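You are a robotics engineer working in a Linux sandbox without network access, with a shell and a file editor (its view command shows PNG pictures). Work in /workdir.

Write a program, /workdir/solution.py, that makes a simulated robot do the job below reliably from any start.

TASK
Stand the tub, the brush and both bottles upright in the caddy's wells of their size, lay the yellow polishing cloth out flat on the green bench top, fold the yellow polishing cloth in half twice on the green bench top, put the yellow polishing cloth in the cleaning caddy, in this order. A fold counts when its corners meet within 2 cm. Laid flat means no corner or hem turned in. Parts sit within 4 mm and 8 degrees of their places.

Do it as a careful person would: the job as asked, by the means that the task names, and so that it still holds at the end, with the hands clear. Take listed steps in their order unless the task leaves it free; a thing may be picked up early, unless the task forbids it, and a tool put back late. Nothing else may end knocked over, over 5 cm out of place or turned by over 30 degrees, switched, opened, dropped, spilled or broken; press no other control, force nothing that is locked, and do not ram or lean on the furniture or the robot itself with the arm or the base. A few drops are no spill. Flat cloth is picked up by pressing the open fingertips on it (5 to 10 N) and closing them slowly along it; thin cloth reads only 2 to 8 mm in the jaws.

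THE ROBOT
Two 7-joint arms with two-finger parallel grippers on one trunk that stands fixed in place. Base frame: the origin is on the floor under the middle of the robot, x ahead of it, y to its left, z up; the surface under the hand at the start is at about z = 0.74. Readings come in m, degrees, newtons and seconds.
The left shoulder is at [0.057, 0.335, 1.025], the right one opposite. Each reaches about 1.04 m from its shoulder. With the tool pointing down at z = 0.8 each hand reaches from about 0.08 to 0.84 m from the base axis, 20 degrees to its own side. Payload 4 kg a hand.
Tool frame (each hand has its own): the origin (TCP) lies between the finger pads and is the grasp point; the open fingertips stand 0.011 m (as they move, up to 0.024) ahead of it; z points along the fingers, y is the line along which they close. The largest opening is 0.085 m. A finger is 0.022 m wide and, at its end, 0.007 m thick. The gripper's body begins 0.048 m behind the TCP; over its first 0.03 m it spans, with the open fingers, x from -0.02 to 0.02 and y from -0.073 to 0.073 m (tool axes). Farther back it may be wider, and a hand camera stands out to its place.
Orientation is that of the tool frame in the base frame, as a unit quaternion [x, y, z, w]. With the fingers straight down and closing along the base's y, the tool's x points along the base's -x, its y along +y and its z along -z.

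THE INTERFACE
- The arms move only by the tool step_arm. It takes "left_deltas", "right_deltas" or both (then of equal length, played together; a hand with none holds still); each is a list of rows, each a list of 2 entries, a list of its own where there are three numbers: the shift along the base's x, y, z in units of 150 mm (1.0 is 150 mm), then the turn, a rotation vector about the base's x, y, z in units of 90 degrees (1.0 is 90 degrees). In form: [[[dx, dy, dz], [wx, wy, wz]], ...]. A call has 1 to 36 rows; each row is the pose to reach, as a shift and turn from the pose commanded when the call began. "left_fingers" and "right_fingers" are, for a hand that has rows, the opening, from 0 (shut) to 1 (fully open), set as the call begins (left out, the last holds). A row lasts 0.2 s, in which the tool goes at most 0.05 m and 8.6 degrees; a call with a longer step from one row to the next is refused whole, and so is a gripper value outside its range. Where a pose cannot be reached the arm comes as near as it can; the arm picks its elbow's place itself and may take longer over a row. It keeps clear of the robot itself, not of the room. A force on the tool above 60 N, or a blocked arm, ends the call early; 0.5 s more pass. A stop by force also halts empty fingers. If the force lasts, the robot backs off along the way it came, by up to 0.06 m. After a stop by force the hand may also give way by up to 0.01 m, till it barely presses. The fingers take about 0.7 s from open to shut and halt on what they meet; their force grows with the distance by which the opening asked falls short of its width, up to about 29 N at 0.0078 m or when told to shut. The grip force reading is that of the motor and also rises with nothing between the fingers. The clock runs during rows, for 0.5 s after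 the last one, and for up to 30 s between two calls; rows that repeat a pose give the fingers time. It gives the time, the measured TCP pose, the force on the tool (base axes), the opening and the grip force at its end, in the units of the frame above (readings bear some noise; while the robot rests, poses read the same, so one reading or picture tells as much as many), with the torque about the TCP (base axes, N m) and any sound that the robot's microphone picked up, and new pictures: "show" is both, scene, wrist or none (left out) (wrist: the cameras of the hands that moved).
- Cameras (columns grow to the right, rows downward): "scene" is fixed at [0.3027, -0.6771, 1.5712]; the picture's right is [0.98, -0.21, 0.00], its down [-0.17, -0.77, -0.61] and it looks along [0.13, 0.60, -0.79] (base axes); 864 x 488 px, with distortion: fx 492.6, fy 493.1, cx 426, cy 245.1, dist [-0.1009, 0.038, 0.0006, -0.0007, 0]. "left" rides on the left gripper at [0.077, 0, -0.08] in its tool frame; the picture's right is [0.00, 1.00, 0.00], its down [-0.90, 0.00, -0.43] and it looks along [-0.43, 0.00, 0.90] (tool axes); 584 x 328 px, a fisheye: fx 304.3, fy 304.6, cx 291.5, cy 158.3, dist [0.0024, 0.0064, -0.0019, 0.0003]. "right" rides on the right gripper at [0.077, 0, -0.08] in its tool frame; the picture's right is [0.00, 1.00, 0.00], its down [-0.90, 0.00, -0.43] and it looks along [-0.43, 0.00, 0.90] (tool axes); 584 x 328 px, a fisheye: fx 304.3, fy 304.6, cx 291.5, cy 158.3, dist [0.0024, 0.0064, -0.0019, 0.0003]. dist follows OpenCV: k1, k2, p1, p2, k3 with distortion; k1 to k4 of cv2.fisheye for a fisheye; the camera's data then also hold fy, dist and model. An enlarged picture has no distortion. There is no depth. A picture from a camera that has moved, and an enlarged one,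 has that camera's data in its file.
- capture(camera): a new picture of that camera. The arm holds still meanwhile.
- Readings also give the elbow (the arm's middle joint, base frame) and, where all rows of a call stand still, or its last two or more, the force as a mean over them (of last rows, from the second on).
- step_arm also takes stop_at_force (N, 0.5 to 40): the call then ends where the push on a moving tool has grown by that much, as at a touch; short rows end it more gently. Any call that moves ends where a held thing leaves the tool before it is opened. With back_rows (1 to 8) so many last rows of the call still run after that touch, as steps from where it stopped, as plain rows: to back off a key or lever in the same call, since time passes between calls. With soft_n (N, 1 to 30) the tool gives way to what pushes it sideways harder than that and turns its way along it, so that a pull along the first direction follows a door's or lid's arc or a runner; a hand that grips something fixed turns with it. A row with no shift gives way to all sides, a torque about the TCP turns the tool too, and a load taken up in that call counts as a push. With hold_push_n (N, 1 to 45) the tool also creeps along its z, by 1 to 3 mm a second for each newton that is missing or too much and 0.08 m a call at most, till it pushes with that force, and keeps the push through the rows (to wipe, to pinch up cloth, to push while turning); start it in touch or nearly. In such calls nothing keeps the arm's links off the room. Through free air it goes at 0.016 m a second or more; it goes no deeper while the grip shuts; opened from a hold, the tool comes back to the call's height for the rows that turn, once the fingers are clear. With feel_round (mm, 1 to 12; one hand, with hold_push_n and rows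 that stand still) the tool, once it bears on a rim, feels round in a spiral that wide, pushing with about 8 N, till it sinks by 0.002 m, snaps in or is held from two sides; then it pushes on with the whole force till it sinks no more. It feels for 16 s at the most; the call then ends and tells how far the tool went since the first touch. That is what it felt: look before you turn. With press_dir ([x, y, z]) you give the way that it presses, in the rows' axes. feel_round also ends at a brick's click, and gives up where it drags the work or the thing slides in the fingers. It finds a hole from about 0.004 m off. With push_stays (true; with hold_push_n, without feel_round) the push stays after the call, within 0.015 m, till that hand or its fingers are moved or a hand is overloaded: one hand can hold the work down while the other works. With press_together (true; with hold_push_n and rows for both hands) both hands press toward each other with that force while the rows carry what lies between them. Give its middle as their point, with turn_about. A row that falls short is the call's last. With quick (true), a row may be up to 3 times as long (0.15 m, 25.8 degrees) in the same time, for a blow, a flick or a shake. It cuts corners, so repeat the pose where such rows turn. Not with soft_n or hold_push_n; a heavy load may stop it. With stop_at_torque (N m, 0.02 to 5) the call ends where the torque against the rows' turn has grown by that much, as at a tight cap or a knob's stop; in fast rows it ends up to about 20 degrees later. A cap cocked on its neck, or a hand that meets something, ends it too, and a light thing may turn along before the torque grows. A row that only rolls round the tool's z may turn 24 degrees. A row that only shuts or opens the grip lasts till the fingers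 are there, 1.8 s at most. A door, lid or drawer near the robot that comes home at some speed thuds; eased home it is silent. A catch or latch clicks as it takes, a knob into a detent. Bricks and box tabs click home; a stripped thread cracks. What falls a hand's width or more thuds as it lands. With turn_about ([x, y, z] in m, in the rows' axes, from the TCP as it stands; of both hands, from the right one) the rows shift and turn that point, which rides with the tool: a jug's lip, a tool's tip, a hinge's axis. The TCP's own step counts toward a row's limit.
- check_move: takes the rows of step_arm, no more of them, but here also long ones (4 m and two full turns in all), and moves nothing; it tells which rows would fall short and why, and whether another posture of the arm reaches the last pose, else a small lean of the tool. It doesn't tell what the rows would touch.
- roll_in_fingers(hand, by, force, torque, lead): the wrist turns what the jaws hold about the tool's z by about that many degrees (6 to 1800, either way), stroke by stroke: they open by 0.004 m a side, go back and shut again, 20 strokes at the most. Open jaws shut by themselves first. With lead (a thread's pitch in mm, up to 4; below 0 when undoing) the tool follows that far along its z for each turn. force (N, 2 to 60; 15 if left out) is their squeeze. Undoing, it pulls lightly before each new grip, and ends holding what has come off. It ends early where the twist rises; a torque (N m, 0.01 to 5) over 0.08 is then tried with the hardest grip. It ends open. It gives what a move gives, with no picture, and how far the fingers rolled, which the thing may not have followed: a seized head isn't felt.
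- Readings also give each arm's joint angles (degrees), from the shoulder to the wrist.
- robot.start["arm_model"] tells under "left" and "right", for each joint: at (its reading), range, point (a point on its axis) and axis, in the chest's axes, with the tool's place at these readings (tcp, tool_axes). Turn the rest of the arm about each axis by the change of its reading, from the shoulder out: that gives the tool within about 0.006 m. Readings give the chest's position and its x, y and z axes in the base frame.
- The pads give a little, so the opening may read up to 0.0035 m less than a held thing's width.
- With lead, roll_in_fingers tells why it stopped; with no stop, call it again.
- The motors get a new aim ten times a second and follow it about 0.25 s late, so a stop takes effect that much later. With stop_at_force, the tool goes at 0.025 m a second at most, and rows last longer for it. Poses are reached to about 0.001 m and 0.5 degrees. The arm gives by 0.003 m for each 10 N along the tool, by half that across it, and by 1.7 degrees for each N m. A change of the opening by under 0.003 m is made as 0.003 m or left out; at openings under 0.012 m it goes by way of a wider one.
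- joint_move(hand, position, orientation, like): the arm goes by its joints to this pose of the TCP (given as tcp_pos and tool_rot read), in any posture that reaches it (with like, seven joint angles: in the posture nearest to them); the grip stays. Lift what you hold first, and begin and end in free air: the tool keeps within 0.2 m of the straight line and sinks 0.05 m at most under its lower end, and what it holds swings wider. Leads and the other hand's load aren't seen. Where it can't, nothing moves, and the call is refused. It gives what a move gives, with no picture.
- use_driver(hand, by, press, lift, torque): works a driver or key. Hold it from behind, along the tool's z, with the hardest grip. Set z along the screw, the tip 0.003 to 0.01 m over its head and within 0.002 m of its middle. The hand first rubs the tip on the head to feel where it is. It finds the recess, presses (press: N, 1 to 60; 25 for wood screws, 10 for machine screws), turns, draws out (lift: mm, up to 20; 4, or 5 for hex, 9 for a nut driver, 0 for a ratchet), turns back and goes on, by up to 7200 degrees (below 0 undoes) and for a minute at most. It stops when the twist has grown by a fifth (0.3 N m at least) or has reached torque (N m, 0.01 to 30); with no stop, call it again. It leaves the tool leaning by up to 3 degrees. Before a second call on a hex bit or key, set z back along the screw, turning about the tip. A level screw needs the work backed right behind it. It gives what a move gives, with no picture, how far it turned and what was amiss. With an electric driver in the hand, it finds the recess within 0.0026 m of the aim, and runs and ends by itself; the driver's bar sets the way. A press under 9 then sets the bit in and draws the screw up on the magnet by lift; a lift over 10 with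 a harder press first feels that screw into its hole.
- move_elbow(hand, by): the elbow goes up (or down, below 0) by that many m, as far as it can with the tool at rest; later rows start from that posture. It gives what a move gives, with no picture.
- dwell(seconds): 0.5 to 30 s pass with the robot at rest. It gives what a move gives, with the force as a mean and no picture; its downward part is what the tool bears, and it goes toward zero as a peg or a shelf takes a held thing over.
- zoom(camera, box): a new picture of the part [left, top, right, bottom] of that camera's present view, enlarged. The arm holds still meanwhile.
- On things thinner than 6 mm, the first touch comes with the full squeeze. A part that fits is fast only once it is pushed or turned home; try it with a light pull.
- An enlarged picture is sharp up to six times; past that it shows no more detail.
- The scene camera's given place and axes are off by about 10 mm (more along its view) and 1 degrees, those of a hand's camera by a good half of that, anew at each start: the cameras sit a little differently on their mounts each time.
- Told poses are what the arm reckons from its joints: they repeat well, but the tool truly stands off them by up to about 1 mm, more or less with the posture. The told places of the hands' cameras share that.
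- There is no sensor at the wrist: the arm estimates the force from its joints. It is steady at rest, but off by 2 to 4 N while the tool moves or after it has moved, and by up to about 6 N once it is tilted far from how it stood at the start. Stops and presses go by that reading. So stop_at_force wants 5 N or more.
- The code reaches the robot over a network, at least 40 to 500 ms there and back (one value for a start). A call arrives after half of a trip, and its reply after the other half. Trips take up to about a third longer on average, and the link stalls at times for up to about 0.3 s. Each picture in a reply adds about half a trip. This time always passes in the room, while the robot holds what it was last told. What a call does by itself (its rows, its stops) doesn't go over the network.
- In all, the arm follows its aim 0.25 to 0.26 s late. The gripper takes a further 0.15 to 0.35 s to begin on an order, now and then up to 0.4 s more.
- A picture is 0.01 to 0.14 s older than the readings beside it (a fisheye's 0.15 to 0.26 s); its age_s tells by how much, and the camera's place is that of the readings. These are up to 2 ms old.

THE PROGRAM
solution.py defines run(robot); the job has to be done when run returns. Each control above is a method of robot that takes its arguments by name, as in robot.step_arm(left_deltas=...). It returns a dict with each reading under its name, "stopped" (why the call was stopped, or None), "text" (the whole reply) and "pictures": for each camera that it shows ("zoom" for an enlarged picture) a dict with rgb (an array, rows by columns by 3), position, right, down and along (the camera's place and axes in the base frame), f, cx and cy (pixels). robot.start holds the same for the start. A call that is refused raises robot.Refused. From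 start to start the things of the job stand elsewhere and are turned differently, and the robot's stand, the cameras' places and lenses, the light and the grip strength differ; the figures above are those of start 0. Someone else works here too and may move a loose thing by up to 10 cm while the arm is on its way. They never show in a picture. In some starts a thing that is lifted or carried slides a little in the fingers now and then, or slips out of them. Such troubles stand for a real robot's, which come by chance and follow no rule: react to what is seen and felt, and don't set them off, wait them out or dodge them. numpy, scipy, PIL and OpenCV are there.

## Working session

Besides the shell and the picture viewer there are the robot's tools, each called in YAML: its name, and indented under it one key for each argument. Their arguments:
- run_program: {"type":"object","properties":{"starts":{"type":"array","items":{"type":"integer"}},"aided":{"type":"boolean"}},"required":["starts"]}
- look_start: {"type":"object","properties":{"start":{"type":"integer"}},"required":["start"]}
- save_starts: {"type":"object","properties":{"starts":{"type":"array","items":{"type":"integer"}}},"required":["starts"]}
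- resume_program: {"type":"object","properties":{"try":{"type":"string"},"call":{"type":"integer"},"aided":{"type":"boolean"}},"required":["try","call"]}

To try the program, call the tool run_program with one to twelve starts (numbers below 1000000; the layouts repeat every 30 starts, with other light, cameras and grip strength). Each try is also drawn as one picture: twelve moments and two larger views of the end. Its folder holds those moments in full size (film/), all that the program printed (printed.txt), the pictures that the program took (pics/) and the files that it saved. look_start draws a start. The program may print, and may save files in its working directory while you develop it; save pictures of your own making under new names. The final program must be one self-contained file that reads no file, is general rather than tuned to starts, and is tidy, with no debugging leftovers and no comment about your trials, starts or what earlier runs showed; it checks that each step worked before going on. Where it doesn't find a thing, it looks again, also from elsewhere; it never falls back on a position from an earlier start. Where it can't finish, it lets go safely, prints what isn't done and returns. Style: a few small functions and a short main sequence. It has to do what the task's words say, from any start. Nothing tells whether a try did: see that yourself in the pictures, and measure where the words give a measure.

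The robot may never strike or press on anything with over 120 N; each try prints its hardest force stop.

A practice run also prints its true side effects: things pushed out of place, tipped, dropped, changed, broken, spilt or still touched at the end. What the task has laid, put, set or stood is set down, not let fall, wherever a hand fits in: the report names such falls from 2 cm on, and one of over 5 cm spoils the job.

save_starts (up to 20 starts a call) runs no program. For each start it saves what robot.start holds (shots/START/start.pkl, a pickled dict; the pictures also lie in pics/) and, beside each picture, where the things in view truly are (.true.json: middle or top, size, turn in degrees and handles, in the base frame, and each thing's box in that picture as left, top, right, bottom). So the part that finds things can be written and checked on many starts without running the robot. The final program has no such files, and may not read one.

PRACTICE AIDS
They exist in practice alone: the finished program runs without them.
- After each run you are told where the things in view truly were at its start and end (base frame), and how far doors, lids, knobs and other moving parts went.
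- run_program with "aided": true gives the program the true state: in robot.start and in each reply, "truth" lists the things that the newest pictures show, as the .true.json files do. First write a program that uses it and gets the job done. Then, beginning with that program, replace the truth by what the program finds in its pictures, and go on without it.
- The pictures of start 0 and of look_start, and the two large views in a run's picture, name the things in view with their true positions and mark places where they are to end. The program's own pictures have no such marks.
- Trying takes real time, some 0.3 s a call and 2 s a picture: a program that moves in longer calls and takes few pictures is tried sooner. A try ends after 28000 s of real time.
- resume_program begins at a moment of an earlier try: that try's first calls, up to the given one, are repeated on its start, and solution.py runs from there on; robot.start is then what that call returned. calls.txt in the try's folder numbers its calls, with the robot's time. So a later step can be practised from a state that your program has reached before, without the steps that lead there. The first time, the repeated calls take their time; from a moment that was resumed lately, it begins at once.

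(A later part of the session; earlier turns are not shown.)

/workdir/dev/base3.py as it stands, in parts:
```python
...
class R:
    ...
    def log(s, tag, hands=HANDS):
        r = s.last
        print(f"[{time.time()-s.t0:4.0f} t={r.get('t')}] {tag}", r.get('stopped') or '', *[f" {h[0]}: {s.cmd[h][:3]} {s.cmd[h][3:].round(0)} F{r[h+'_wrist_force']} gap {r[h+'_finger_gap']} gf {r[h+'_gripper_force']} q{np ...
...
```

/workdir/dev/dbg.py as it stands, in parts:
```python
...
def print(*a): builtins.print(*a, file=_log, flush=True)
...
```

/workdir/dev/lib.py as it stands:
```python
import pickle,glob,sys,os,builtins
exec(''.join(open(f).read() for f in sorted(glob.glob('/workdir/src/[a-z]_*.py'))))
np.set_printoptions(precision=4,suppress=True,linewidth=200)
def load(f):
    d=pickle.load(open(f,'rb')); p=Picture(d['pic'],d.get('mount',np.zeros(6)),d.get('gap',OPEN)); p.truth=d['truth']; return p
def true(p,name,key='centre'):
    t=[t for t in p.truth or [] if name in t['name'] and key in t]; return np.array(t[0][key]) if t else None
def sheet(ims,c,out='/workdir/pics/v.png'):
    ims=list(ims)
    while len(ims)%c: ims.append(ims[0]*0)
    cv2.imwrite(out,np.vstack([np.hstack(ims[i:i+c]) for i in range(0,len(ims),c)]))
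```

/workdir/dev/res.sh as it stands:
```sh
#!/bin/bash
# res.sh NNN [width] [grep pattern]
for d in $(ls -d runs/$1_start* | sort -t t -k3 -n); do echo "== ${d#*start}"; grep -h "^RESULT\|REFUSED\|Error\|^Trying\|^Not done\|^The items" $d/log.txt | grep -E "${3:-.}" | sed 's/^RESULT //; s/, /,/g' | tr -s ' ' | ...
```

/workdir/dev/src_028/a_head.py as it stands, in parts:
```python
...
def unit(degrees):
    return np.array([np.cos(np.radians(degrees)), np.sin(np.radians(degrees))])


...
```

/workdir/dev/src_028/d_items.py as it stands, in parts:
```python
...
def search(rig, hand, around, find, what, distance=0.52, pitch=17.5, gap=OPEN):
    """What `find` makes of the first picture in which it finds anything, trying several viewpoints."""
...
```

View /workdir/pics/v.png

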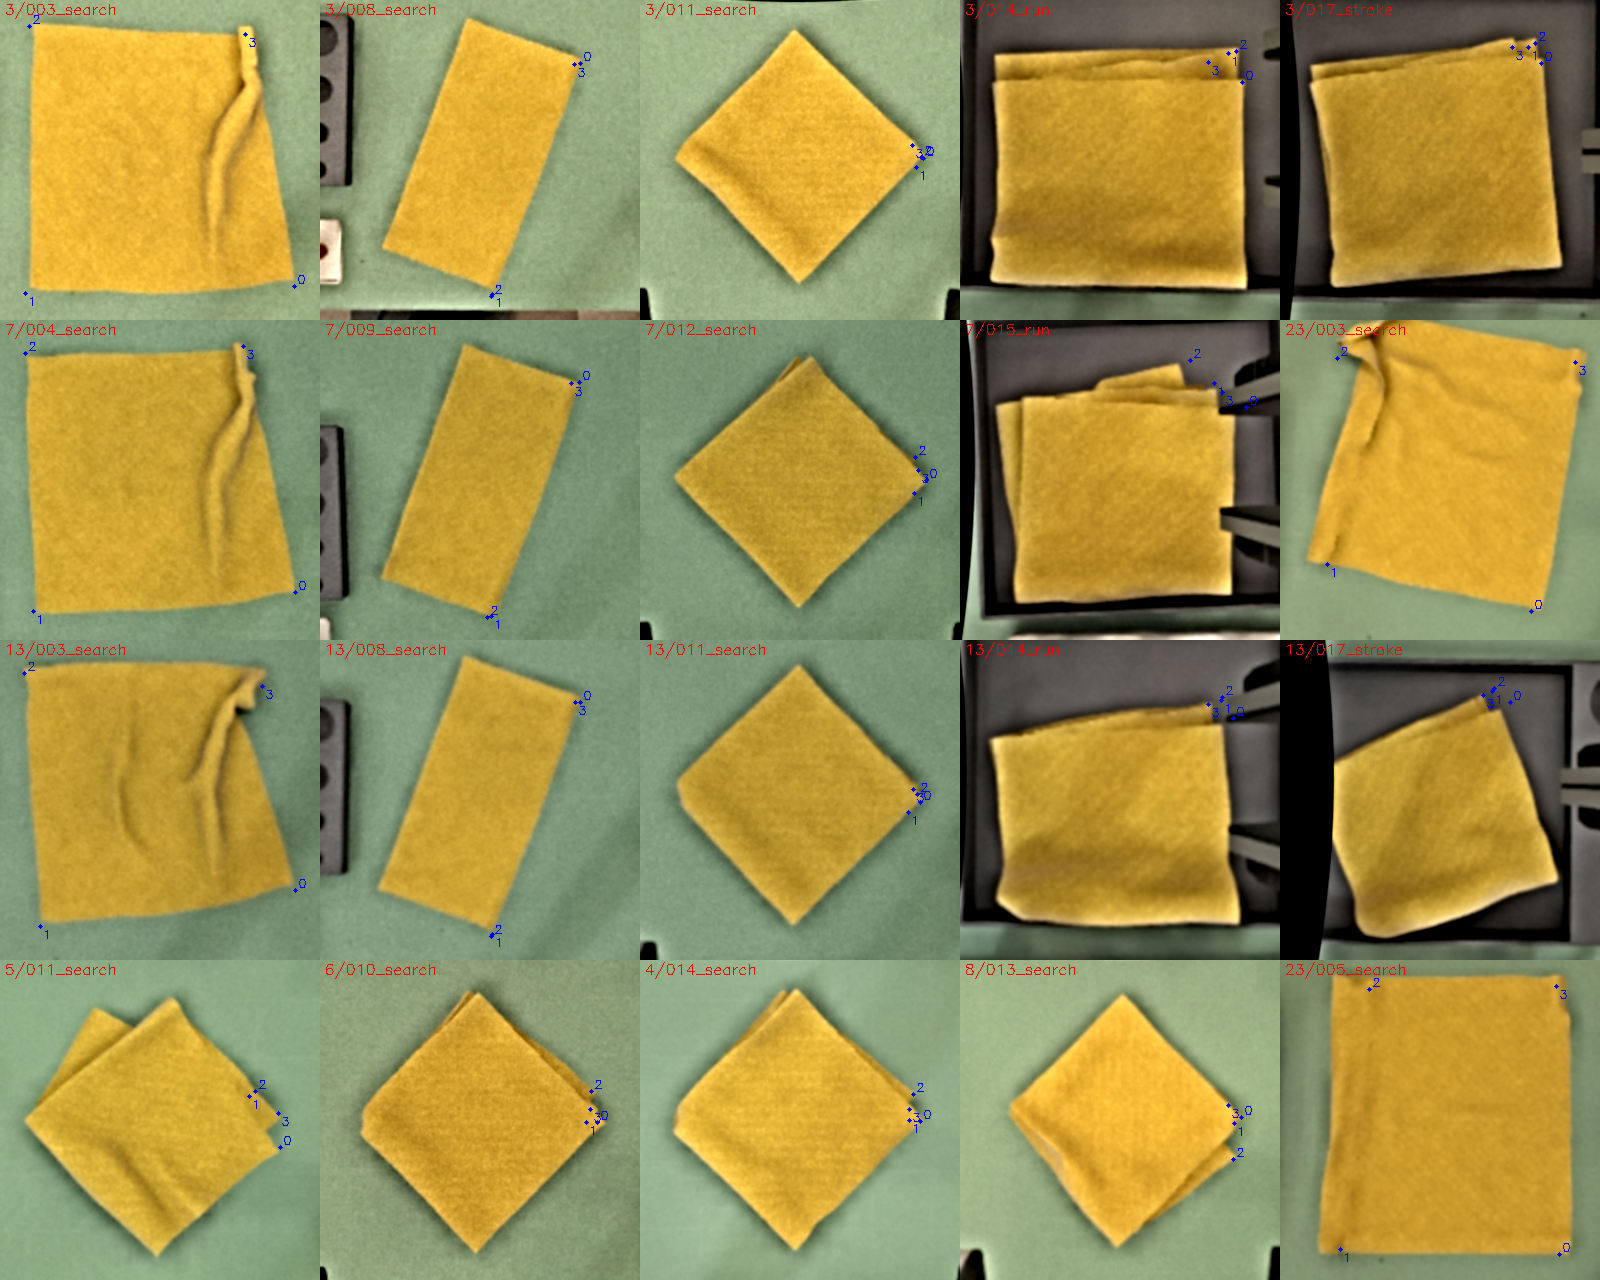

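```bash
cd /workdir; cat > dev/t_f2.py <<'E'
exec(open('/workdir/dev/lib.py').read())
import re
for d in sorted(glob.glob(f'/workdir/runs/{sys.argv[1]}_start*')):
    L=open(d+'/log.txt').read()
    m=re.search(r'RESULT fold1 (\d+)',L)
    if not m: continue
    C=true(load(glob.glob(f'{d}/{int(m[1]):03d}_*.pkl')[0]),'cloth','own_corners'); a=unit(160); v=unit(70)
    near=np.argsort(C[:,0]); f=lambda i,j:(int(1000*(C[i,:2]-C[j,:2])@a),int(1000*(C[i,:2]-C[j,:2])@v))
    print(d.split('start')[1],'fold1 c2-c1 (toward near end, toward spine)',f(2,1),'c3-c0',f(3,0),end=' ')
    for k in re.finditer(r"pic (\d+) right \['(drape', 'fold_again|stow)'.*?(\[\[.*\]\])",L):
        C=np.array(eval(k[3])); print('| hang z',np.int32(1000*(C[:,2]-C[:,2].mean())),end=' ')
    print(re.findall(r'hanging (\[.*\])',L)[1:])
E
python3 dev/t_f2.py 029; grep -h "fold_again\|'drape'" runs/029_start7/log.txt | cut -c1-260 | tail -14;  grep -A12 "'pinch', 'fold_again'" runs/029_start5/log.txt | cut -c1-260 | tail -16
```

```text
13 fold1 c2-c1 (toward near end, toward spine) (2, 0) c3-c0 (2, 6) | hang z [ 2  5 -8 -1] | hang z [15 -9 -7  0] ['[0.0046, 0.0053]', '[0.0046, 0.0119]']
15 fold1 c2-c1 (toward near end, toward spine) (8, 2) c3-c0 (5, 6) | hang z [ 12   1 -16   1] ['[0.0048, 0.0041]']
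3 fold1 c2-c1 (toward near end, toward spine) (3, 0) c3-c0 (3, 7) | hang z [ 5 -2 -5  2] | hang z [13 -9 -5  2] ['[0.004, 0.0048]', '[0.0048, 0.0065]']
4 fold1 c2-c1 (toward near end, toward spine) (2, 4) c3-c0 (8, 5) | hang z [  9   1 -16   6] | hang z [  8   2 -15   5] ['[0.0032, 0.0038]', '[0.0109, 0.0066]']
5 fold1 c2-c1 (toward near end, toward spine) (-4, 5) c3-c0 (-1, 7) | hang z [ 20  -8 -10  -3] | hang z [ 18 -14  -6   2] ['[0.0035, 0.0044]', '[0.0059, 0.0064]']
6 fold1 c2-c1 (toward near end, toward spine) (5, 3) c3-c0 (3, 6) | hang z [ 11   3 -16   2] | hang z [ 23  -7 -17   1] ['[0.0035, 0.0045]', '[0.0051, 0.0064]']
7 fold1 c2-c1 (toward near end, toward spine) (2, 4) c3-c0 (5, 8) | hang z [  7   2 -14   4] | hang z [ 22  -6 -21   6] ['[0.0041, 0.0036]', '[0.006, 0.0072]']
8 fold1 c2-c1 (toward near end, toward spine) (311, -3) c3-c0 (314, 2) | hang z [ -3   6  11 -15] | hang z [  4  25 -23  -6] ['[0.0056, 0.0036]', '[0.006, 0.01]']
9 fold1 c2-c1 (toward near end, toward spine) (13, -7) c3-c0 (-3, 7) | hang z [ 18   0 -13  -4] | hang z [ 20  -6 -13  -1] ['[0.0056, 0.0048]', '[0.0063, 0.0063]']
#44 377s t=133.4 ['carry', 'drape'] s | l [ 0.2875 -0.2778  0.9524] F[1.3,-0.9,-0.8] g2.4/33 q[50,44,-26,67,5,58,-50] | r [ 0.5506 -0.3744  0.953 ] F[1.6,2.5,-1.9] g2.9/12 q[-12,39,-32,78,36,83,-46]
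#45 pic 6 right ['drape', 'fold_once'] [[0.567, -0.391, 0.792], [0.271, -0.281, 0.796], [0.273, -0.269, 0.791], [0.558, -0.387, 0.79]] 0.944 0.13
#47 412s t=141.3 ['drape', 'fold_once'] s | l [ 0.3729 -0.0427  0.7783] F[1.0,-1.5,-1.5] g25.2/0 q[40,45,-16,97,17,40,-44] | r [ 0.6362 -0.1385  0.7784] F[-1.1,1.7,-0.3] g24.7/0 q[3,61,-34,67,34,62,-59]
#48 416s t=142.9 ['drape', 'fold_once'] s | l [ 0.3736 -0.0427  0.8485] F[1.2,-0.2,-0.8] g25.2/0 q[38,38,-18,94,14,50,-42] | r [ 0.6368 -0.1383  0.8484] F[-0.3,2.3,-1.2] g24.7/0 q[2,56,-37,64,32,70,-58]
#60 450s t=169.9 ['pinch', 'fold_again'] s | l [ 0.5015 -0.094   0.7577] F[1.1,-0.7,0.5] g80.9/0 q[40,58,-7,67,8,56,-119] | r [ 0.4603 -0.2082  0.758 ] F[-1.1,2.1,-0.8] g80.4/0 q[17,40,0,112,0,28,-126]
#61 456s t=171.5 ['pinch', 'fold_again'] s | l [ 0.5022 -0.0943  0.7546] F[-0.2,-0.1,7.4] g81.6/3 q[40,59,-7,67,8,55,-119] | r [ 0.4612 -0.2082  0.7545] F[-2.2,3.5,8.7] g81.6/4 q[17,41,0,112,-1,28,-126]
#62 483s t=177.3 ['pinch', 'fold_again'] s | l [ 0.5031 -0.0958  0.7664] F[0.2,-1.4,8.1] g4.3/11 q[40,58,-7,67,8,56,-119] | r [ 0.4621 -0.2074  0.7665] F[1.1,2.8,7.7] g4.1/32 q[17,39,0,111,-1,30,-126]
#63 488s t=178.3 ['pinch', 'fold_again'] s | l [ 0.5009 -0.0938  0.7727] F[0.0,-2.0,-1.0] g4.1/10 q[40,57,-7,67,7,57,-118] | r [ 0.4604 -0.2079  0.7741] F[0.2,4.3,0.5] g3.6/32 q[17,38,1,111,-1,31,-126]
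#64 513s t=182.9 ['carry', 'drape'] s | l [ 0.6704 -0.2805  0.9288] F[0.7,-1.2,-2.3] g4.1/10 q[41,60,-11,45,14,37,-97] | r [ 0.5852 -0.3646  0.9285] F[-1.3,3.2,-1.2] g3.6/33 q[48,32,46,113,27,22,-170]
#65 pic 10 right ['drape', 'fold_again'] [[0.589, -0.394, 0.79], [0.577, -0.372, 0.785], [0.604, -0.372, 0.768], [0.607, -0.389, 0.787]] 0.934 0.08
#67 550s t=189.3 ['drape', 'fold_again'] s | l [ 0.5207 -0.1304  0.7773] F[0.7,-0.9,-0.7] g24.7/0 q[52,51,10,110,12,-26,-106] | r [ 0.4354 -0.2151  0.7764] F[-1.7,1.5,-0.3] g24.7/0 q[91,66,60,127,-33,14,-154]
#68 564s t=192.8 ['drape', 'fold_again'] s | l [ 0.4849 -0.0957  0.8256] F[0.1,-1.3,-1.9] g24.7/0 q[52,42,10,120,11,-26,-105] | r [ 0.4005 -0.1801  0.826 ] F[-0.7,1.8,-2.1] g24.7/0 q[107,84,92,126,-60,49,-126]
#54 386s t=147.0 ['pinch', 'fold_again'] s | l [ 0.5018 -0.0912  0.7578] F[0.6,-1.4,-0.3] g80.7/0 q[40,58,-7,67,7,55,-119] | r [ 0.4626 -0.2062  0.7579] F[0.9,-0.1,0.1] g80.1/0 q[21,40,6,112,-8,28,-118]
#55 396s t=149.1 ['pinch', 'fold_again'] s | l [ 0.5038 -0.0923  0.7542] F[0.4,-0.8,8.2] g80.7/4 q[40,58,-6,67,7,55,-119] | r [ 0.4632 -0.2063  0.755 ] F[-0.3,-1.4,8.8] g80.7/3 q[21,41,6,112,-8,28,-118]
#56 422s t=154.8 ['pinch', 'fold_again'] s | l [ 0.5026 -0.0929  0.7661] F[-0.9,-1.3,8.9] g6.4/12 q[40,57,-6,67,6,56,-118] | r [ 0.4634 -0.2051  0.7672] F[-0.4,0.2,8.2] g4.4/42 q[22,39,7,112,-8,29,-118]
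#57 429s t=156.2 ['pinch', 'fold_again'] s | l [ 0.5016 -0.0908  0.7722] F[0.6,-1.0,-1.4] g3.5/43 q[40,57,-6,68,6,56,-118] | r [ 0.4634 -0.206   0.7745] F[-0.1,2.2,-2.5] g4.4/43 q[22,38,7,111,-8,31,-118]
RESULT   pinched [0.0035, 0.0044]
#58 458s t=160.8 ['carry', 'drape'] s | l [ 0.6704 -0.2752  0.9293] F[-0.4,2.0,-2.8] g3.5/43 q[41,59,-11,46,14,36,-96] | r [ 0.5848 -0.3594  0.9286] F[0.1,-0.5,-2.0] g4.4/43 q[51,34,52,112,17,21,-161]
RESULT   hanging [0.0035, 0.0044]
#59 pic 9 right ['drape', 'fold_again'] [[0.598, -0.413, 0.813], [0.595, -0.359, 0.784], [0.608, -0.365, 0.782], [0.609, -0.39, 0.789]] 0.935 0.1
#60 485s t=165.3 ['carry', 'drag'] s | l [ 0.5202 -0.1265  0.7773] F[0.7,-0.6,-1.6] g3.3/43 q[50,50,8,110,10,-26,-102] | r [ 0.4355 -0.211   0.7774] F[0.2,-1.2,-0.6] g4.4/42 q[91,66,61,126,-34,16,-154]
#61 492s t=166.8 ['drape', 'fold_again'] s | l [ 0.5207 -0.1261  0.7765] F[-0.1,-1.2,-3.6] g25.3/0 q[50,51,8,110,10,-26,-102] | r [ 0.4352 -0.2107  0.7771] F[0.0,-1.5,-0.8] g25.5/0 q[91,66,61,126,-34,16,-154]
#62 504s t=170.3 ['drape', 'fold_again'] s | l [ 0.4854 -0.0907  0.8264] F[-1.5,1.4,-3.2] g25.3/0 q[51,41,10,120,12,-26,-104] | r [ 0.4004 -0.1754  0.8266] F[-0.1,-1.4,-3.9] g25.5/0 q[107,86,94,125,-60,52,-126]
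#63 506s t=171.9 ['rise', 'survey'] s | l [ 0.4853 -0.0907  0.9468] F[-1.3,0.0,-4.2] g25.3/0 q[46,25,2,115,15,-5,-104] | r [ 0.4    -0.176   0.9467] F[-0.7,-0.6,-3.6] g25.5/0 q[108,77,110,120,-45,61,-123]
#64 513s t=179.0 ['swing', 'park'] j | l [0.45   0.5001 1.0437] F[2.1,-1.3,-0.1] g25.3/0 q[-34,17,-14,87,4,76,19]
#65 522s t=186.7 ['swing', 'survey'] j | r [ 0.44   -0.1802  1.2204] F[0.1,0.1,-2.0] g25.5/0 q[-10,4,-40,74,11,88,-30]
#66 524s t=188.7 ['search', 'survey'] s | r [ 0.4405 -0.1794  1.2209] F[-0.2,-0.3,-0.4] g85.1/0 q[-9,5,-41,73,12,88,-30]
#67 pic 10 right ['search', 'survey'] [[0.498, -0.309, 0.741], [0.542, -0.282, 0.741], [0.547, -0.287, 0.743], [0.528, -0.307, 0.752]] 0.774 0.29
```

```bash
cd /workdir && python3 - <<'E'
exec(open('/workdir/dev/lib.py').read())
ims=[]
for s in (3,13,7,6,5,8):
    f=sorted(glob.glob(f'runs/029_start{s}/*_drape.pkl'))[1]; p=load(f); im=p.raw['rgb'][:,:,::-1].copy()
    cv2.putText(im,str(s),(5,20),0,.7,(0,0,255),2); ims.append(im)
sheet(ims,3)
E
```

```text
(no output)
```

View /workdir/pics/v.png

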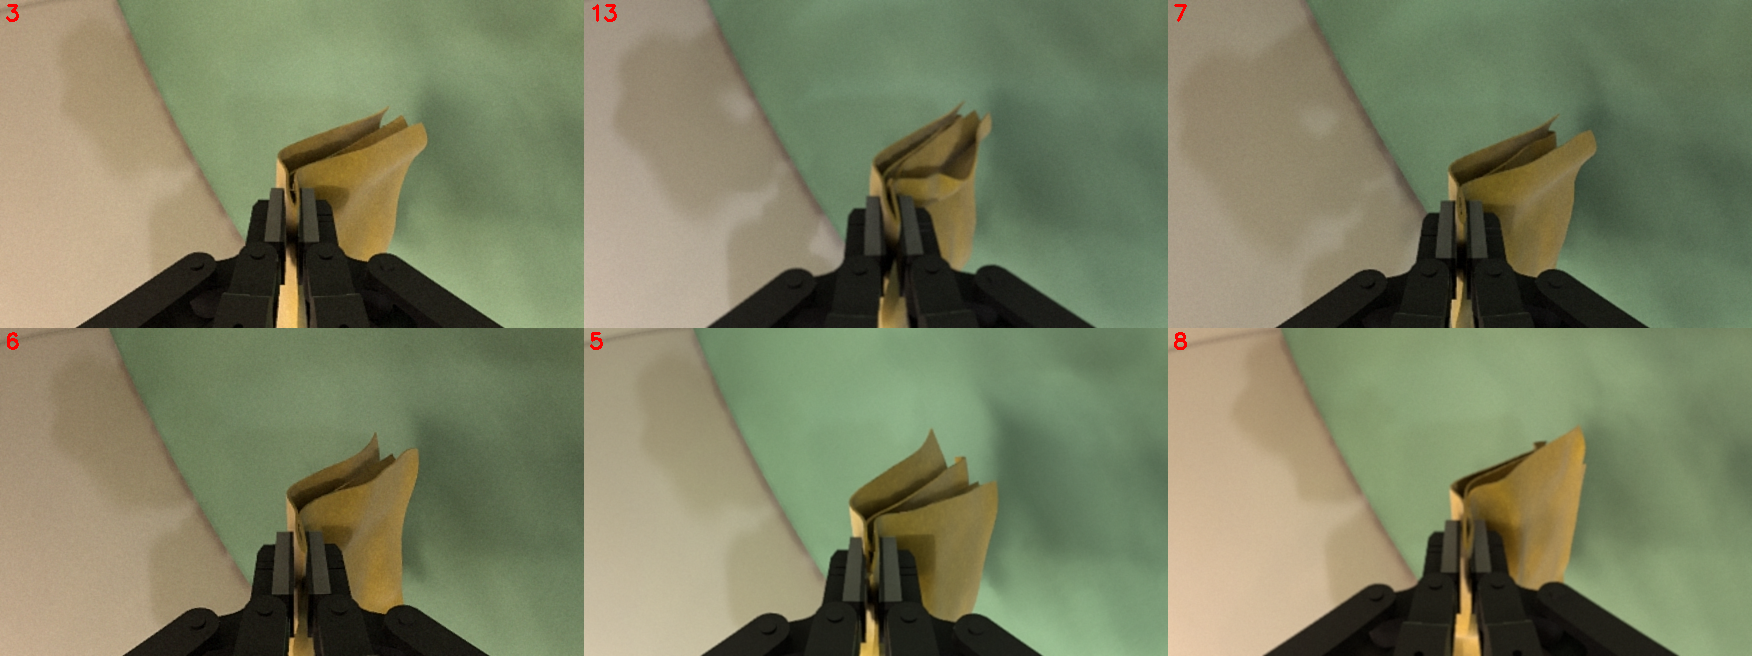

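```bash
cd /workdir && cat dev/e12.py | cut -c1-260 | tail -48; dev/res.sh 016 130 "variant|held|hang|fold2|two" | head -70
```

```text
    pinch(r, {'left': (C[1, :2] + np.array([-.92, -.38]) * .021, -68), 'right': (C[2, :2] + np.array([.7, .7]) * .022, -45)}, .04)
    print('RESULT heap', r.gap('left'), r.gap('right'))
    ye = caddy[1] - .18; yc = ye - .05 - .155; xn = max(.335, ctr[0] - .185)
    r.move({h: [r.cmd[h] + .12 * UP, pose([xn + .16, yc + S[h] * .10, 1.13], 0, (10, 0))] for h in HANDS}, step=.04, tag='lift')
    r.move({h: r.cmd[h] + [0, S[h] * .055, 0, 0, 0, 0] for h in HANDS}, step=.005, stop_at_force=5, tag='stretch')
    r.move({h: r.cmd[h] - [0, S[h] * .003, 0, 0, 0, 0] for h in HANDS})
    r.pic('right', 'hang0'); print('RESULT span', mm(r.cmd['left'][1] - r.cmd['right'][1]), mm(1.13 - np.array(r.cloth['own_corners'])[:, 2]))
    lay(r, xn + .01 * d, yc, d, False, WAY1)
    C = look(r, 'pass1', xn + .155, yc)
    for k in (2, 3):
        if is_flat(r): break
        d = -d; C = edge_pass(r, C, d, xn, yc, 'pass%d' % k)
    else:
        if not is_flat(r): return
    iron(r, C, d, iz); C = look(r, 'ironed', xn + .155, yc); is_flat(r)
    caddy = ([t for t in r.truth if t['name'] == 'cleaning caddy' and 'top' in t] + [{'top': caddy}])[0]['top']; ye = caddy[1] - .18
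    C = C[:, :2]; o = np.argsort(C[:, 1]); b, a = C[o[:2]].mean(0), C[o[2:]].mean(0); u = nrm(b - a); hd = angle(u)
    pinch(r, {'left': (a + u * .014, hd), 'right': (b - u * .014, hd)}, .04)
    drape(r, (max(.45, ctr[0] + .03), ye - .095), unit(70), .26, 25, .014, -20 - hd, .145, 'hang1')
    C3 = look(r, 'fold1', ctr[0], ye - .16, 1.17); C = C3[:, :2]
    print('RESULT fold1', mm(C3[o[0]] - C3[o[1]]), mm(C3[o[2]] - C3[o[3]]), r.cloth['top_z'])
    if np.linalg.norm(C3[o[0]] - C3[o[1]]) + np.linalg.norm(C3[o[2]] - C3[o[3]]) > .07: return
    Q = outline(r); Q = Q[np.argsort(Q @ unit(70))]; m, e = Q[:2].mean(0), Q[2:].mean(0)
    u = nrm(Q[2] - Q[3]); u *= np.sign(u[0]); v = perp(u); hd = angle(u); m = e - v * np.dot(e - m, v)
    pinch(r, {'left': (e - v * .016, hd + 90), 'right': (m + v * inset, hd - 90)}, fgap, push)
    r.pic('right', 'held2'); print('RESULT held2', r.gap('left'), r.gap('right'), mm((np.array(r.cloth['own_corners'])[:, :2] - C) @ u))
    drape(r, (xn + .025, ye - .15), unit(180), .26, 25, .018, -hd, .155 - fgap / 2 + .01, 'hang2')
    C3 = look(r, 'fold2', xn + .1, ye - .15, 1.1); C = C3[:, :2]
    print('RESULT fold2', spread(C3), mm(C3 - C3.mean(0)), r.cloth['top_z'])
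    if spread(C3) > .045: return
    Q = outline(r); Q = Q[np.argsort(Q[:, 0])][:2]; b, a = Q[np.argsort(Q[:, 1])]; v = nrm(a - b); u = -perp(v); hd = angle(u); G = inner + .009
    q = {'left': pose([*(a - v * .016 + u * (inner - G / 2)), .748], hd + 90), 'right': pose([*(b + v * .016 + u * (inner - G / 2)), .748], hd - 90)}
    r.move({h: [q[h] + .12 * UP, q[h] + .02 * UP, q[h]] for h in q}, {h: G for h in q}, tag='over')
    r.shift(q, [0], hold=3, hold_push_n=tpush, tag='press')
    dg = (G - .012) / (steps - 1)
    for k in range(1, steps): r.shift(q, [*(u * dg / 2)], gaps={h: G - k * dg for h in q}, hold=2, hold_push_n=tpush, tag='step')
    r.shift(q, [*(u * .003)], gaps={h: 0 for h in q}, hold_push_n=tpush, tag='shut')
    r.shift(q, [0, 0, .012], gaps={h: 0 for h in q}, tag='held'); r.pic('right', 'held3')
    C3 = np.array(r.cloth['own_corners']); print('RESULT held3', r.gap('left'), r.gap('right'), mm((C3[:, :2] - C) @ u))
    m = pair_mid(r); cx, cy = caddy[:2]
    carry(r, [(*m, .84), (m[0] + .08, m[1], .94), (m[0] + .1, m[1], 1.02), (cx + .07, cy, 1.02, 30, 0), (cx + .10, cy, .93, 30, 0)], -hd, .03, 'carry')
    r.pic('right', 'hang3'); C3 = np.array(r.cloth['own_corners']); print('RESULT hang3', r.gap('left'), r.gap('right'), mm(r.cmd['left'][2] - C3[:, 2]))
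    carry(r, [(cx + .10, cy, .895, 30, 0), (cx + .06, cy, .87, 26, 0), (cx + .0, cy, .826, 15, 0), (cx - .06, cy, .776, 3, 0), (cx - .072, cy, .762)], 0, .015, 'lay', 0)
    r.shift(HANDS, [0], gaps={h: .03 for h in HANDS}, tag='open')
    r.shift(HANDS, [0, 0, .14], step=.025, tag='up')
    r.move({'right': PARK['right'], 'left': look_pose(cx - .03, cy, 1.1)}, gaps={'left': .085}); r.pic('left', 'end')
    C3 = np.array(r.cloth['own_corners'])
    print('RESULT end', spread(C3), mm(C3 - C3.mean(0)), r.cloth['top_z'])
== 3
hang 2.9/27 2.4/26 [-22,269,280,-3]
hang 2.4/27 2.4/27 [282,-19,-2,279]
hang1 2.9/4 1.6/27 [136,136,154,152]
held2 6.0/7 5.3/4 [34,32,-27,-30]
hang2 6.0/6 13.9/0 [171,167,165,160]
fold2 96 [-28,-6,19,15] [-28,-19,-10,57] [-1,-1,-1,3] 0.777
== 4
hang 2.4/33 2.4/33 [0,273,281,-3]
hang1 2.4/8 2.8/6 [134,135,142,136]
held2 5.6/4 5.9/9 [36,36,-29,-29]
hang2 5.3/4 5.6/8 [131,129,129,121]
fold2 10 [-4,0,4,0] [3,-5,-2,3] [-3,0,2,2] 0.766
== 5
hang 2.4/43 2.4/42 [-1,273,281,-3]
hang1 2.9/6 2.9/11 [136,136,141,135]
held2 5.3/5 5.3/8 [33,32,-32,-33]
hang2 5.3/5 5.3/8 [129,128,127,117]
fold2 12 [-6,0,3,4] [5,0,-3,-1] [-2,0,0,3] 0.761
== 6
hang 2.6/20 1.9/20 [-4,248,186,96]
hang 2.6/20 2.6/20 [283,-26,0,282]
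hang1 2.6/20 2.6/20 [136,136,142,135]
held2 4.5/19 11.2/19 [46,44,-40,-42]
hang2 3.8/19 11.2/20 [114,100,127,119]
fold2 30 [-12,-10,11,11] [10,-5,-2,-4] [-10,3,2,4] 0.759
== 7
hang 2.4/33 2.9/7 [1,273,285,-3]
hang1 2.9/4 2.9/10 [136,133,141,135]
held2 11.5/30 10.3/33 [31,37,-45,-46]
hang2 11.5/30 10.1/33 [132,146,146,111]
fold2 65 [-18,19,19,-20] [20,-16,-28,24] [-4,-2,2,4] 0.771
== 8
hang 2.0/38 2.4/39 [-4,269,280,-3]
hang1 2.4/10 2.7/8 [134,128,140,136]
held2 5.6/6 4.8/6 [44,50,-26,-29]
hang2 5.2/5 4.8/5 [127,122,124,116]
fold2 15 [-7,-2,5,4] [6,-7,-1,2] [-4,-1,3,2] 0.768
== 9
hang 2.2/36 3.0/3 [1,274,265,8]
hang1 3.0/4 2.2/14 [141,138,140,129]
held2 5.2/3 4.1/17 [30,26,-31,-33]
hang2 4.8/2 4.1/17 [128,150,120,115]
fold2 50 [-12,20,-4,-4] [13,-24,6,5] [-2,5,-2,0] 0.758
== 11
hang 2.4/23 2.4/22 [-7,278,282,-3]
hang1 2.4/23 2.9/4 [137,140,139,135]
held2 12.0/22 4.3/22 [49,49,-29,-33]
hang2 10.8/20 4.3/23 [111,109,137,114]
fold2 41 [-15,-12,23,4] [6,2,-10,3] [0,0,0,2] 0.763
== 13
hang 2.4/23 2.8/6 [0,277,280,-4]
hang1 2.4/23 2.8/3 [133,137,141,138]
held2 4.6/23 7.7/15 [44,42,-44,-46]
hang2 4.6/23 4.6/22 [127,130,113,86]
fold2 35 [4,9,-1,-13] [-3,-17,8,11] [0,1,1,-1] 0.77
== 15
hang 2.2/23 2.2/23 [0,274,264,13]
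hang1 2.2/23 1.9/23 [134,137,129,133]
held2 4.8/10 5.2/4 [43,36,-28,-38]
hang2 4.1/23 4.8/3 [124,126,143,96]
fold2 57 [-13,-5,30,-12] [21,1,-16,-5] [0,-2,1,1] 0.768
== 23
hang 2.4/43 2.4/43 [0,278,284,-2]
hang1 2.8/6 2.8/11 [137,139,143,135]
held2 4.9/11 5.6/7 [50,50,-46,-47]
hang2 4.6/11 5.6/6 [115,110,111,104]
fold2 13 [-5,-1,4,2] [4,-3,-1,1] [-4,-5,4,3] 0.76
== 24
hang 2.4/23 2.4/23 [-5,276,280,-2]
```

```bash
cd /workdir && grep -n "def pinch" -A14 dev/base2.py dev/base3.py | cut -c1-220; grep -n "def press" -A6 dev/base3.py | cut -c1-200; sed -n 1,14p dev/e12.py | cut -c1-200; cat > dev/t_g.py <<'E'
import re,glob,sys
for d in sorted(glob.glob(f'/workdir/runs/{sys.argv[1]}_start*')):
    L=open(d+'/log.txt').read().split('\n'); out=[]
    for i,l in enumerate(L):
        if f"'pinch', '{sys.argv[2]}'" in l and i+1<len(L) and 'pinched' in L[i+1]:
            g=lambda l:' '.join(re.findall(r' g([\d.]+/\d+)',l)); t=lambda l:float(re.search(r't=([\d.]+)',l)[1])
            nxt=[x for x in L[i+1:i+40] if re.match(r'RESULT (after fold_again|after stow|stowed|  c0)',x)][:1]
            print(d.split('start')[1],'dt %.1f'%(t(L[i-1])-t(L[i-2])),g(L[i-1]),'|',g(l),'|',g(L[i+2]),'|',nxt[0][-75:] if nxt else '')
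E
python3 dev/t_g.py 029 fold_again; python3 dev/t_g.py 028 fold_again
```

```text
dev/base2.py:82:def pinch(r, spots, gap=.04, push=7, lean=None):
dev/base2.py-83-    """spots: hand -> (xy, heading); gap number or dict"""
dev/base2.py-84-    if not isinstance(gap, dict): gap = {h: gap for h in spots}
dev/base2.py-85-    q = {h: reachable(h, pose([*xy, .745], hd, (lean or {}).get(h, (0, 0))), unit(hd)) for h, (xy, hd) in spots.items()}
dev/base2.py-86-    r.move({h: [q[h] + .12 * UP, q[h] + .02 * UP, q[h]] for h in q}, gap, tag='over')
dev/base2.py-87-    r.shift(q, [0], hold=3, hold_push_n=push, tag='press')
dev/base2.py-88-    r.shift(q, [0], gaps={h: 0 for h in q}, hold_push_n=push, tag='shut')
dev/base2.py-89-    r.shift(q, [0, 0, .012], gaps={h: 0 for h in q}, tag='held')
dev/base2.py-90-def carry(r, way, turn=0, step=.035, tag='', slack=.002, **kw):
dev/base2.py-91-    """way: (x, y, z, lean_x, lean_y) of the middle between the hands; the pair turns by `turn` degrees on the way to the second point"""
dev/base2.py-92-    m = (r.cmd['left'][:2] + r.cmd['right'][:2]) / 2; ways = {}
dev/base2.py-93-    way = [np.r_[w, np.zeros(5 - len(w)), turn * (k > 0)] for k, w in enumerate(way)]
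dev/base2.py-94-    if turn: way[1:2] = np.linspace(way[0], way[1], int(abs(turn) // 12) + 2)[1:]
dev/base2.py-95-    for h in HANDS:
dev/base2.py-96-        o = r.cmd[h][:2] - m; d = np.linalg.norm(o) - slack / 2
--
dev/base3.py:94:def pinch(r, spots, gap=.04, push=7, thick=.0045):
dev/base3.py-95-    land(r, spots, gap, push, thick); press(r, 0, push)
dev/base3.py-96-    r.shift(HANDS, [0, 0, .012], gaps={h: 0 for h in HANDS}, tag='held')
dev/base3.py-97-def carry(r, way, turn=0, step=.035, tag='', slack=.002, pitch=None, **kw):
dev/base3.py-98-    """way: (x, y, z, lean_x, lean_y) of the middle between the hands; the pair turns by `turn` degrees on the way to the second point"""
dev/base3.py-99-    m = pair_mid(r); ways = {}
dev/base3.py-100-    way = [np.r_[w, np.zeros(5 - len(w)), turn * (k > 0)] for k, w in enumerate(way)]
dev/base3.py-101-    if turn: way[1:2] = np.linspace(way[0], way[1], int(abs(turn) // 12) + 2)[1:]
dev/base3.py-102-    for h in HANDS:
dev/base3.py-103-        o = r.cmd[h][:2] - m; d = np.linalg.norm(o) - slack / 2
dev/base3.py-104-        ways[h] = [leaned(pose([*(w[:2] + d * unit(angle(o) + w[5])), w[2]], r.cmd[h][3] + w[5], (pitch or {}).get(h, 0)), w[3:5]) for w in way]
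dev/base3.py-105-    return r.move(ways, step=step, tag=tag, **kw)
dev/base3.py-106-def pair_angle(r): return angle(r.cmd['left'][:2] - r.cmd['right'][:2])
dev/base3.py-107-def pair_mid(r): return (r.cmd['left'][:2] + r.cmd['right'][:2]) / 2
dev/base3.py-108-
86:def press(r, gaps, push, shift=(0,), tag='shut', hold=0):
87-    r.shift(HANDS, shift, gaps=gaps if gaps is None else {h: gaps for h in HANDS}, hold=hold, hold_push_n=push, press_dir=[0, 0, -1], tag=tag)
88-def land(r, spots, gap, push, thick=.0045):
89-    """spots: hand -> (xy, heading[, pitch])"""
90-    q = {h: reachable(h, pose([*s[0], BENCH + thick - short(gap)], *s[1:]), True) for h, s in spots.items()}
91-    for p in q.values(): p[2] += .011 * abs(np.sin(np.radians(p[4])))
92-    r.move({h: [q[h] + .14 * UP, q[h] + .02 * UP, q[h]] for h in q}, {h: gap for h in q}, tag='over')
def look(r, name, x, y, z=1.22):
    r.move({'left': PARK['left'], 'right': look_pose(x - .04, y, z)}, gaps={'right': .085}); r.pic('right', name)
    return np.array(r.cloth['own_corners'])
def lay(r, xn, yc, d, sweep, way, turn=0):
    xe = xn + .155 + d * .143; xs = float(np.clip(xe - d * .44, .24, .74)); T = abs(xe - xs); m = pair_mid(r); top = BENCH + way[0][1]
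    if r.cmd['left'][2] < .9: carry(r, [(*m, .85), (xn + .155, yc, top)], turn, .04, 'lift')
    lean = 30 * (d < 0)
    carry(r, [(xs + d * T * f, yc, BENCH + h, lean * k, 0) for f, h, k in way], 0, .04, 'lay', 0)
    q = {h: reachable(h, pose([*r.cmd[h][:2], .7455], r.cmd[h][3]), unit(r.cmd[h][3])) for h in HANDS}
    for h in HANDS: q[h][0] -= d * .004
    r.move(q, step=.01, tag='down')
    r.shift(HANDS, [0], gaps={h: .04 for h in HANDS}, tag='open')
    if sweep: r.move({h: reachable(h, r.cmd[h] + [d * .045, 0, 0, 0, 0, 0], unit(r.cmd[h][3])) for h in HANDS}, step=.01, tag='sweep')
    r.shift(HANDS, [0, 0, .12], tag='up')
13 dt 5.7 4.9/7 6.3/18 | 4.6/6 5.6/15 | 4.6/6 5.3/15 | RESULT   c0(2,-5,5) c1(-12,-4,3) c2(5,2,2) c3(5,7,10) max 21
15 dt 5.7 7.0/8 4.1/23 | 4.8/3 4.1/22 | 4.8/2 4.1/23 | 
3 dt 3.6 4.0/27 4.8/26 | 4.0/27 4.8/26 | 4.0/27 4.8/27 | RESULT   c0(2,-4,4) c1(-7,-5,2) c2(2,-2,2) c3(3,11,9) max 20
4 dt 3.6 6.3/22 3.8/33 | 4.6/33 3.8/32 | 3.2/32 3.8/33 | RESULT   c0(-1,-11,0) c1(-8,-3,1) c2(11,10,0) c3(-1,4,4) max 23
5 dt 5.7 6.4/12 4.4/42 | 3.5/43 4.4/43 | 3.5/43 4.4/43 | RESULT   c0(-13,-31,0) c1(-1,19,0) c2(6,19,2) c3(7,-8,11) max 53
6 dt 5.6 8.3/19 4.8/7 | 3.8/10 4.5/5 | 3.5/20 4.5/6 | RESULT   c0(-3,-10,11) c1(-10,-3,2) c2(13,12,0) c3(1,2,7) max 29
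7 dt 5.8 4.3/11 4.1/32 | 4.1/10 3.6/32 | 4.1/10 3.6/33 | RESULT   c0(1,-8,6) c1(-13,-8,3) c2(9,13,1) c3(3,4,10) max 31
8 dt 5.5 6.0/30 3.6/40 | 6.0/30 3.6/39 | 5.6/29 3.6/39 | RESULT   c0(10,1,0) c1(2,2,4) c2(-21,-20,4) c3(10,17,0) max 48
9 dt 5.6 6.7/7 4.8/35 | 5.9/5 4.8/35 | 5.6/4 4.8/35 | RESULT   c0(-8,-18,9) c1(-10,12,2) c2(12,1,4) c3(7,5,21) max 31
102 dt 5.8 3.6/37 5.2/4 | 3.6/37 3.6/36 | 3.6/36 3.6/37 |  TRUE open 0.27 top 0.762 edges [27, 8, 6, 28] diag [3, 32] z [2, 0, 0, 19]
104 dt 5.7 6.5/15 6.1/14 | 4.7/10 4.3/32 | 4.3/9 4.3/32 | RUE open 0.26 top 0.772 edges [15, 5, 17, 20] diag [21, 17] z [4, 0, 1, 17]
104 dt 4.1 3.6/32 4.7/32 | 3.6/32 4.7/32 | 3.6/31 4.3/32 | RUE open 0.27 top 0.761 edges [14, 16, 12, 5] diag [14, 17] z [16, 0, 5, 9]
105 dt 5.8 6.0/5 4.3/24 | 3.6/39 4.0/39 | 3.2/39 4.0/39 | RUE open 0.27 top 0.771 edges [14, 9, 20, 14] diag [15, 18] z [5, 2, 0, 12]
105 dt 5.8 4.3/10 4.3/23 | 4.0/9 4.3/24 | 4.0/8 4.0/39 | TRUE open 0.25 top 0.781 edges [39, 9, 13, 36] diag [14, 40] z [0, 9, 6, 1]
106 dt 3.6 4.3/21 4.1/34 | 4.3/21 4.1/34 | 4.1/21 3.5/34 | TRUE open 0.28 top 0.758 edges [30, 11, 6, 33] diag [4, 38] z [1, 0, 1, 16]
107 dt 5.8 4.6/8 4.2/31 | 4.6/8 4.2/31 | 4.6/7 4.2/31 |  TRUE open 0.27 top 0.768 edges [27, 9, 5, 31] diag [5, 37] z [4, 0, 1, 17]
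108 dt 4.1 2.8/26 8.1/19 | 2.8/26 5.6/12 | 2.8/26 4.8/26 | UE open 0.26 top 0.768 edges [14, 12, 5, 14] diag [12, 18] z [13, 2, 4, 16]
109 dt 5.6 3.5/39 5.3/10 | 3.5/39 5.3/10 | 3.5/39 5.3/10 |  TRUE open 0.26 top 0.763 edges [14, 6, 6, 14] diag [2, 20] z [6, 2, 4, 13]
110 dt 5.6 3.6/44 4.4/11 | 3.6/43 4.0/11 | 3.6/44 4.0/10 | UE open 0.26 top 0.777 edges [14, 15, 50, 46] diag [57, 17] z [4, 0, 0, 11]
114 dt 5.5 3.7/38 4.3/11 | 3.7/38 4.3/11 | 3.7/38 4.3/10 | TRUE open 0.27 top 0.765 edges [10, 10, 17, 8] diag [15, 14] z [0, 9, 0, 2]
114 dt 5.5 3.7/38 4.7/7 | 3.7/37 4.3/8 | 3.7/37 4.3/7 | TRUE open 0.27 top 0.759 edges [17, 10, 25, 19] diag [36, 7] z [0, 0, 0, 2]
3 dt 3.6 3.6/26 4.3/17 | 3.6/26 4.3/17 | 3.6/27 4.0/17 | TRUE open 0.26 top 0.763 edges [29, 14, 14, 23] diag [6, 31] z [8, 0, 4, 0]
3 dt 5.6 3.6/8 4.3/27 | 3.6/7 4.3/27 | 3.6/6 4.0/27 | TRUE open 0.26 top 0.771 edges [19, 7, 8, 26] diag [13, 18] z [9, 7, 0, 25]
```

```bash
cd /workdir && ls dev/*.py | wc -l; diff <(tail -n 60 runs/016_start4/solution.py) /dev/null | tail -32 | cut -c1-250; dev/res.sh 016 130 "variant|RESULT [0-9]|RESULT .[0-9]" | head -30; grep -n "held2" -B6 runs/016_start4/log.txt | cut -c1-250 | head -24
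```

```text
45
<     C3 = look(r, 'fold1', (ctr[0], ye - .18), .42); C = C3[:, :2]
<     print('RESULT fold1', *offsets(C3[o[:2]] * 2, unit(70)), *offsets(C3[o[2:]] * 2, unit(70)), r.cloth['top_z'])
<     if np.linalg.norm(C3[o[0]] - C3[o[1]]) + np.linalg.norm(C3[o[2]] - C3[o[3]]) > .07: return
<     Q = side(r, unit(70)); e = Q.mean(0); m = side(r, unit(-110)).mean(0)
<     u = nrm(Q[0] - Q[1]); u *= np.sign(u[0]); v = perp(u); hd = angle(u); m = e - v * np.dot(e - m, v)
<     land(r, {'left': (e - v * .016, hd + 90), 'right': (m + v * .015, hd - 90)}, fgap, 8, .005)
<     if gap2:
<         press(r, .025, 8, tag='step'); r.shift(HANDS, [0, 0, .008], tag='step')
<         r.shift(HANDS, [0, 0, -short(gap2) * .7], gaps={h: gap2 for h in HANDS}, hold=2, tag='step'); r.pic('right', 'ridge')
<         press(r, None, 8, tag='press', hold=5)
<     press(r, final, 8); r.shift(HANDS, [0, 0, .012], tag='held')
<     C3 = r.pic('right', 'held2z', [231, 170, 351, 290]); print('RESULT held2', r.grips(), mm((C3[:, :2] - C) @ u))
<     D = unit(135); L = .16 - (fgap + max(gap2 - .025, 0)) / 2; end = np.array([max(.49, ctr[0] - .03), ye - .21])
<     drape(r, end, D, L + .09, 40, lean1, .02, 45 - pair_angle(r), L, 'hang2')
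<     C3 = look(r, 'fold2', end - D * .05, .33); C = C3[:, :2]
<     print('RESULT fold2', spread(C3), *offsets(C3, D), r.cloth['top_z'])
<     if spread(C3) > .05: return
<     F = D if spine == 2 else unit(45); a, b = side(r, F); v = nrm(a - b); u = perp(v) * -np.sign(perp(v) @ F); hd = angle(v); G = inner + .009
<     pitch = None if spine == 2 else {'left': 10, 'right': -15}
<     land(r, {'left': (a - v * .018 + u * (inner - G / 2), hd - 180 * (spine == 1), (pitch or {}).get('left', 0)), 'right': (b + v * .018 + u * (inner - G / 2), hd - 180, (pitch or {}).get('right', 0))}, G, 10, .007)
<     steps = int(round((G - .012) / .008)); dg = (G - .012) / steps
<     for k in range(steps): press(r, G - (k + 1) * dg, 10, u * dg / 2, 'step', 2)
<     press(r, .004, 10, u * .003); r.shift(HANDS, [0, 0, .012], tag='held')
<     C3 = r.pic('right', 'held3z', [231, 170, 351, 290]); print('RESULT held3', r.grips(), mm((C3[:, :2] - C) @ u))
<     m = pair_mid(r); c = np.array(caddy[:2]); E = unit(180 if spine == 2 else 0); L = .16 - inner; lean0 = 30 if spine == 2 else -10
<     end = c + E * (.0775 - inner + .008); T = L + .06
<     carry(r, [(*m, .9), (*m, 1.02), (*(end - E * T), 1.02, *(-E * lean0))], 90 - pair_angle(r), .03, 'carry', pitch=pitch)
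<     C3 = r.pic('right', 'hang3'); print('RESULT hang3', r.grips(), mm(r.cmd['left'][2] - C3[:, 2]))
<     drag(r, end, E, L + .004, T, lean0, 0, .018, .015, pitch)
<     release(r, .025)
<     r.shift(HANDS, [0, 0, .13]); r.home('right', PARK['right']); r.move({'left': view(c - [.02, 0], .33)}, gaps={'left': .085}); C3 = r.pic('left', 'end')
<     print('RESULT end', spread(C3), *offsets(C3, unit(180 if spine == 2 else 90)), r.cloth['top_z'])
== 3
(0.07,0,0.0045,45,2,0.04)
== 4
(0.07,0,0.0045,30,1,0.045)
== 5
(0.085,0,0,45,1,0.03)
== 6
(0.085,0.065,0,45,1,0.04)
== 7
(0.085,0.065,0,45,2,0.05)
== 8
(0.07,0,0.0045,45,1,0.035)
== 9
(0.085,0,0.0045,45,2,0.045)
== 11
(0.085,0.065,0,45,1,0.03)
== 13
(0.07,0.07,0,45,1,0.04)
== 15
(0.07,0.07,0,30,2,0.04)
== 23
(0.085,0.06,0.0045,45,2,0.06)
== 24
(0.085,0,0.0045,45,1,0.035)
60-pic fold1 ([[0.254, -0.27, 0.741], [0.258, -0.264, 0.741], [0.552, -0.373, 0.742], [0.552, -0.378, 0.741]], 0.76, 0.51)
61-RESULT fold1 [-5, 5] [2, -2] [1, -1] [-7, 7] [-2, 2] [0, 0] 0.76
62-[ 377 t=142.0] over   l: [ 0.4518 -0.1976  0.7364] [71. -0. -0.] F[1.2, 0.5, 0.1] gap 0.07 gf 0.1 q[48, 64, -15, 53, 15, 64, -132]  r: [ 0.412  -0.3113  0.7371] [-109.   -0.   -0.] F[-0.9, -0.4, 2.4] gap 0.07 gf 0.0 q[2, 36, 0, 124, 1, 20, -112]
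63-[ 384 t=143.4] press   l: [ 0.4523 -0.1983  0.7339] [71. -0. -0.] F[0.7, -0.5, 8.4] gap 0.0707 gf 1.7 q[47, 65, -15, 53, 15, 63, -132]  r: [ 0.4128 -0.3112  0.7348] [-109.   -0.    0.] F[-2.1, -0.6, 6.4] gap 0.07 gf 0.9 q[3, 36, 0, 124, 1, 20, -11
64-[ 404 t=147.2] shut   l: [ 0.4524 -0.2     0.7419] [71. -1. -1.] F[2.6, -0.5, 7.7] gap 0.0056 gf 4.7 q[48, 64, -15, 54, 15, 63, -132]  r: [ 0.4127 -0.3108  0.7428] [-109.   -0.    0.] F[-1.0, 0.9, 8.2] gap 0.0059 gf 9.6 q[3, 35, 0, 124, 0, 21, -11
65-[ 408 t=148.0] held   l: [ 0.4508 -0.1982  0.7478] [71. -1. -0.] F[1.5, -1.3, 0.8] gap 0.0056 gf 3.7 q[48, 63, -15, 54, 15, 64, -132]  r: [ 0.4127 -0.3113  0.7512] [-109.   -0.   -0.] F[0.1, 1.4, 0.6] gap 0.0059 gf 8.8 q[3, 34, 0, 124, 0, 23, -112
66:pic held2z ([[0.287, -0.284, 0.741], [0.291, -0.278, 0.741], [0.525, -0.362, 0.742], [0.526, -0.365, 0.742]], 0.779, 0.41)
67:RESULT held2 5.6/4 5.9/9 [36, 36, -29, -29]
```

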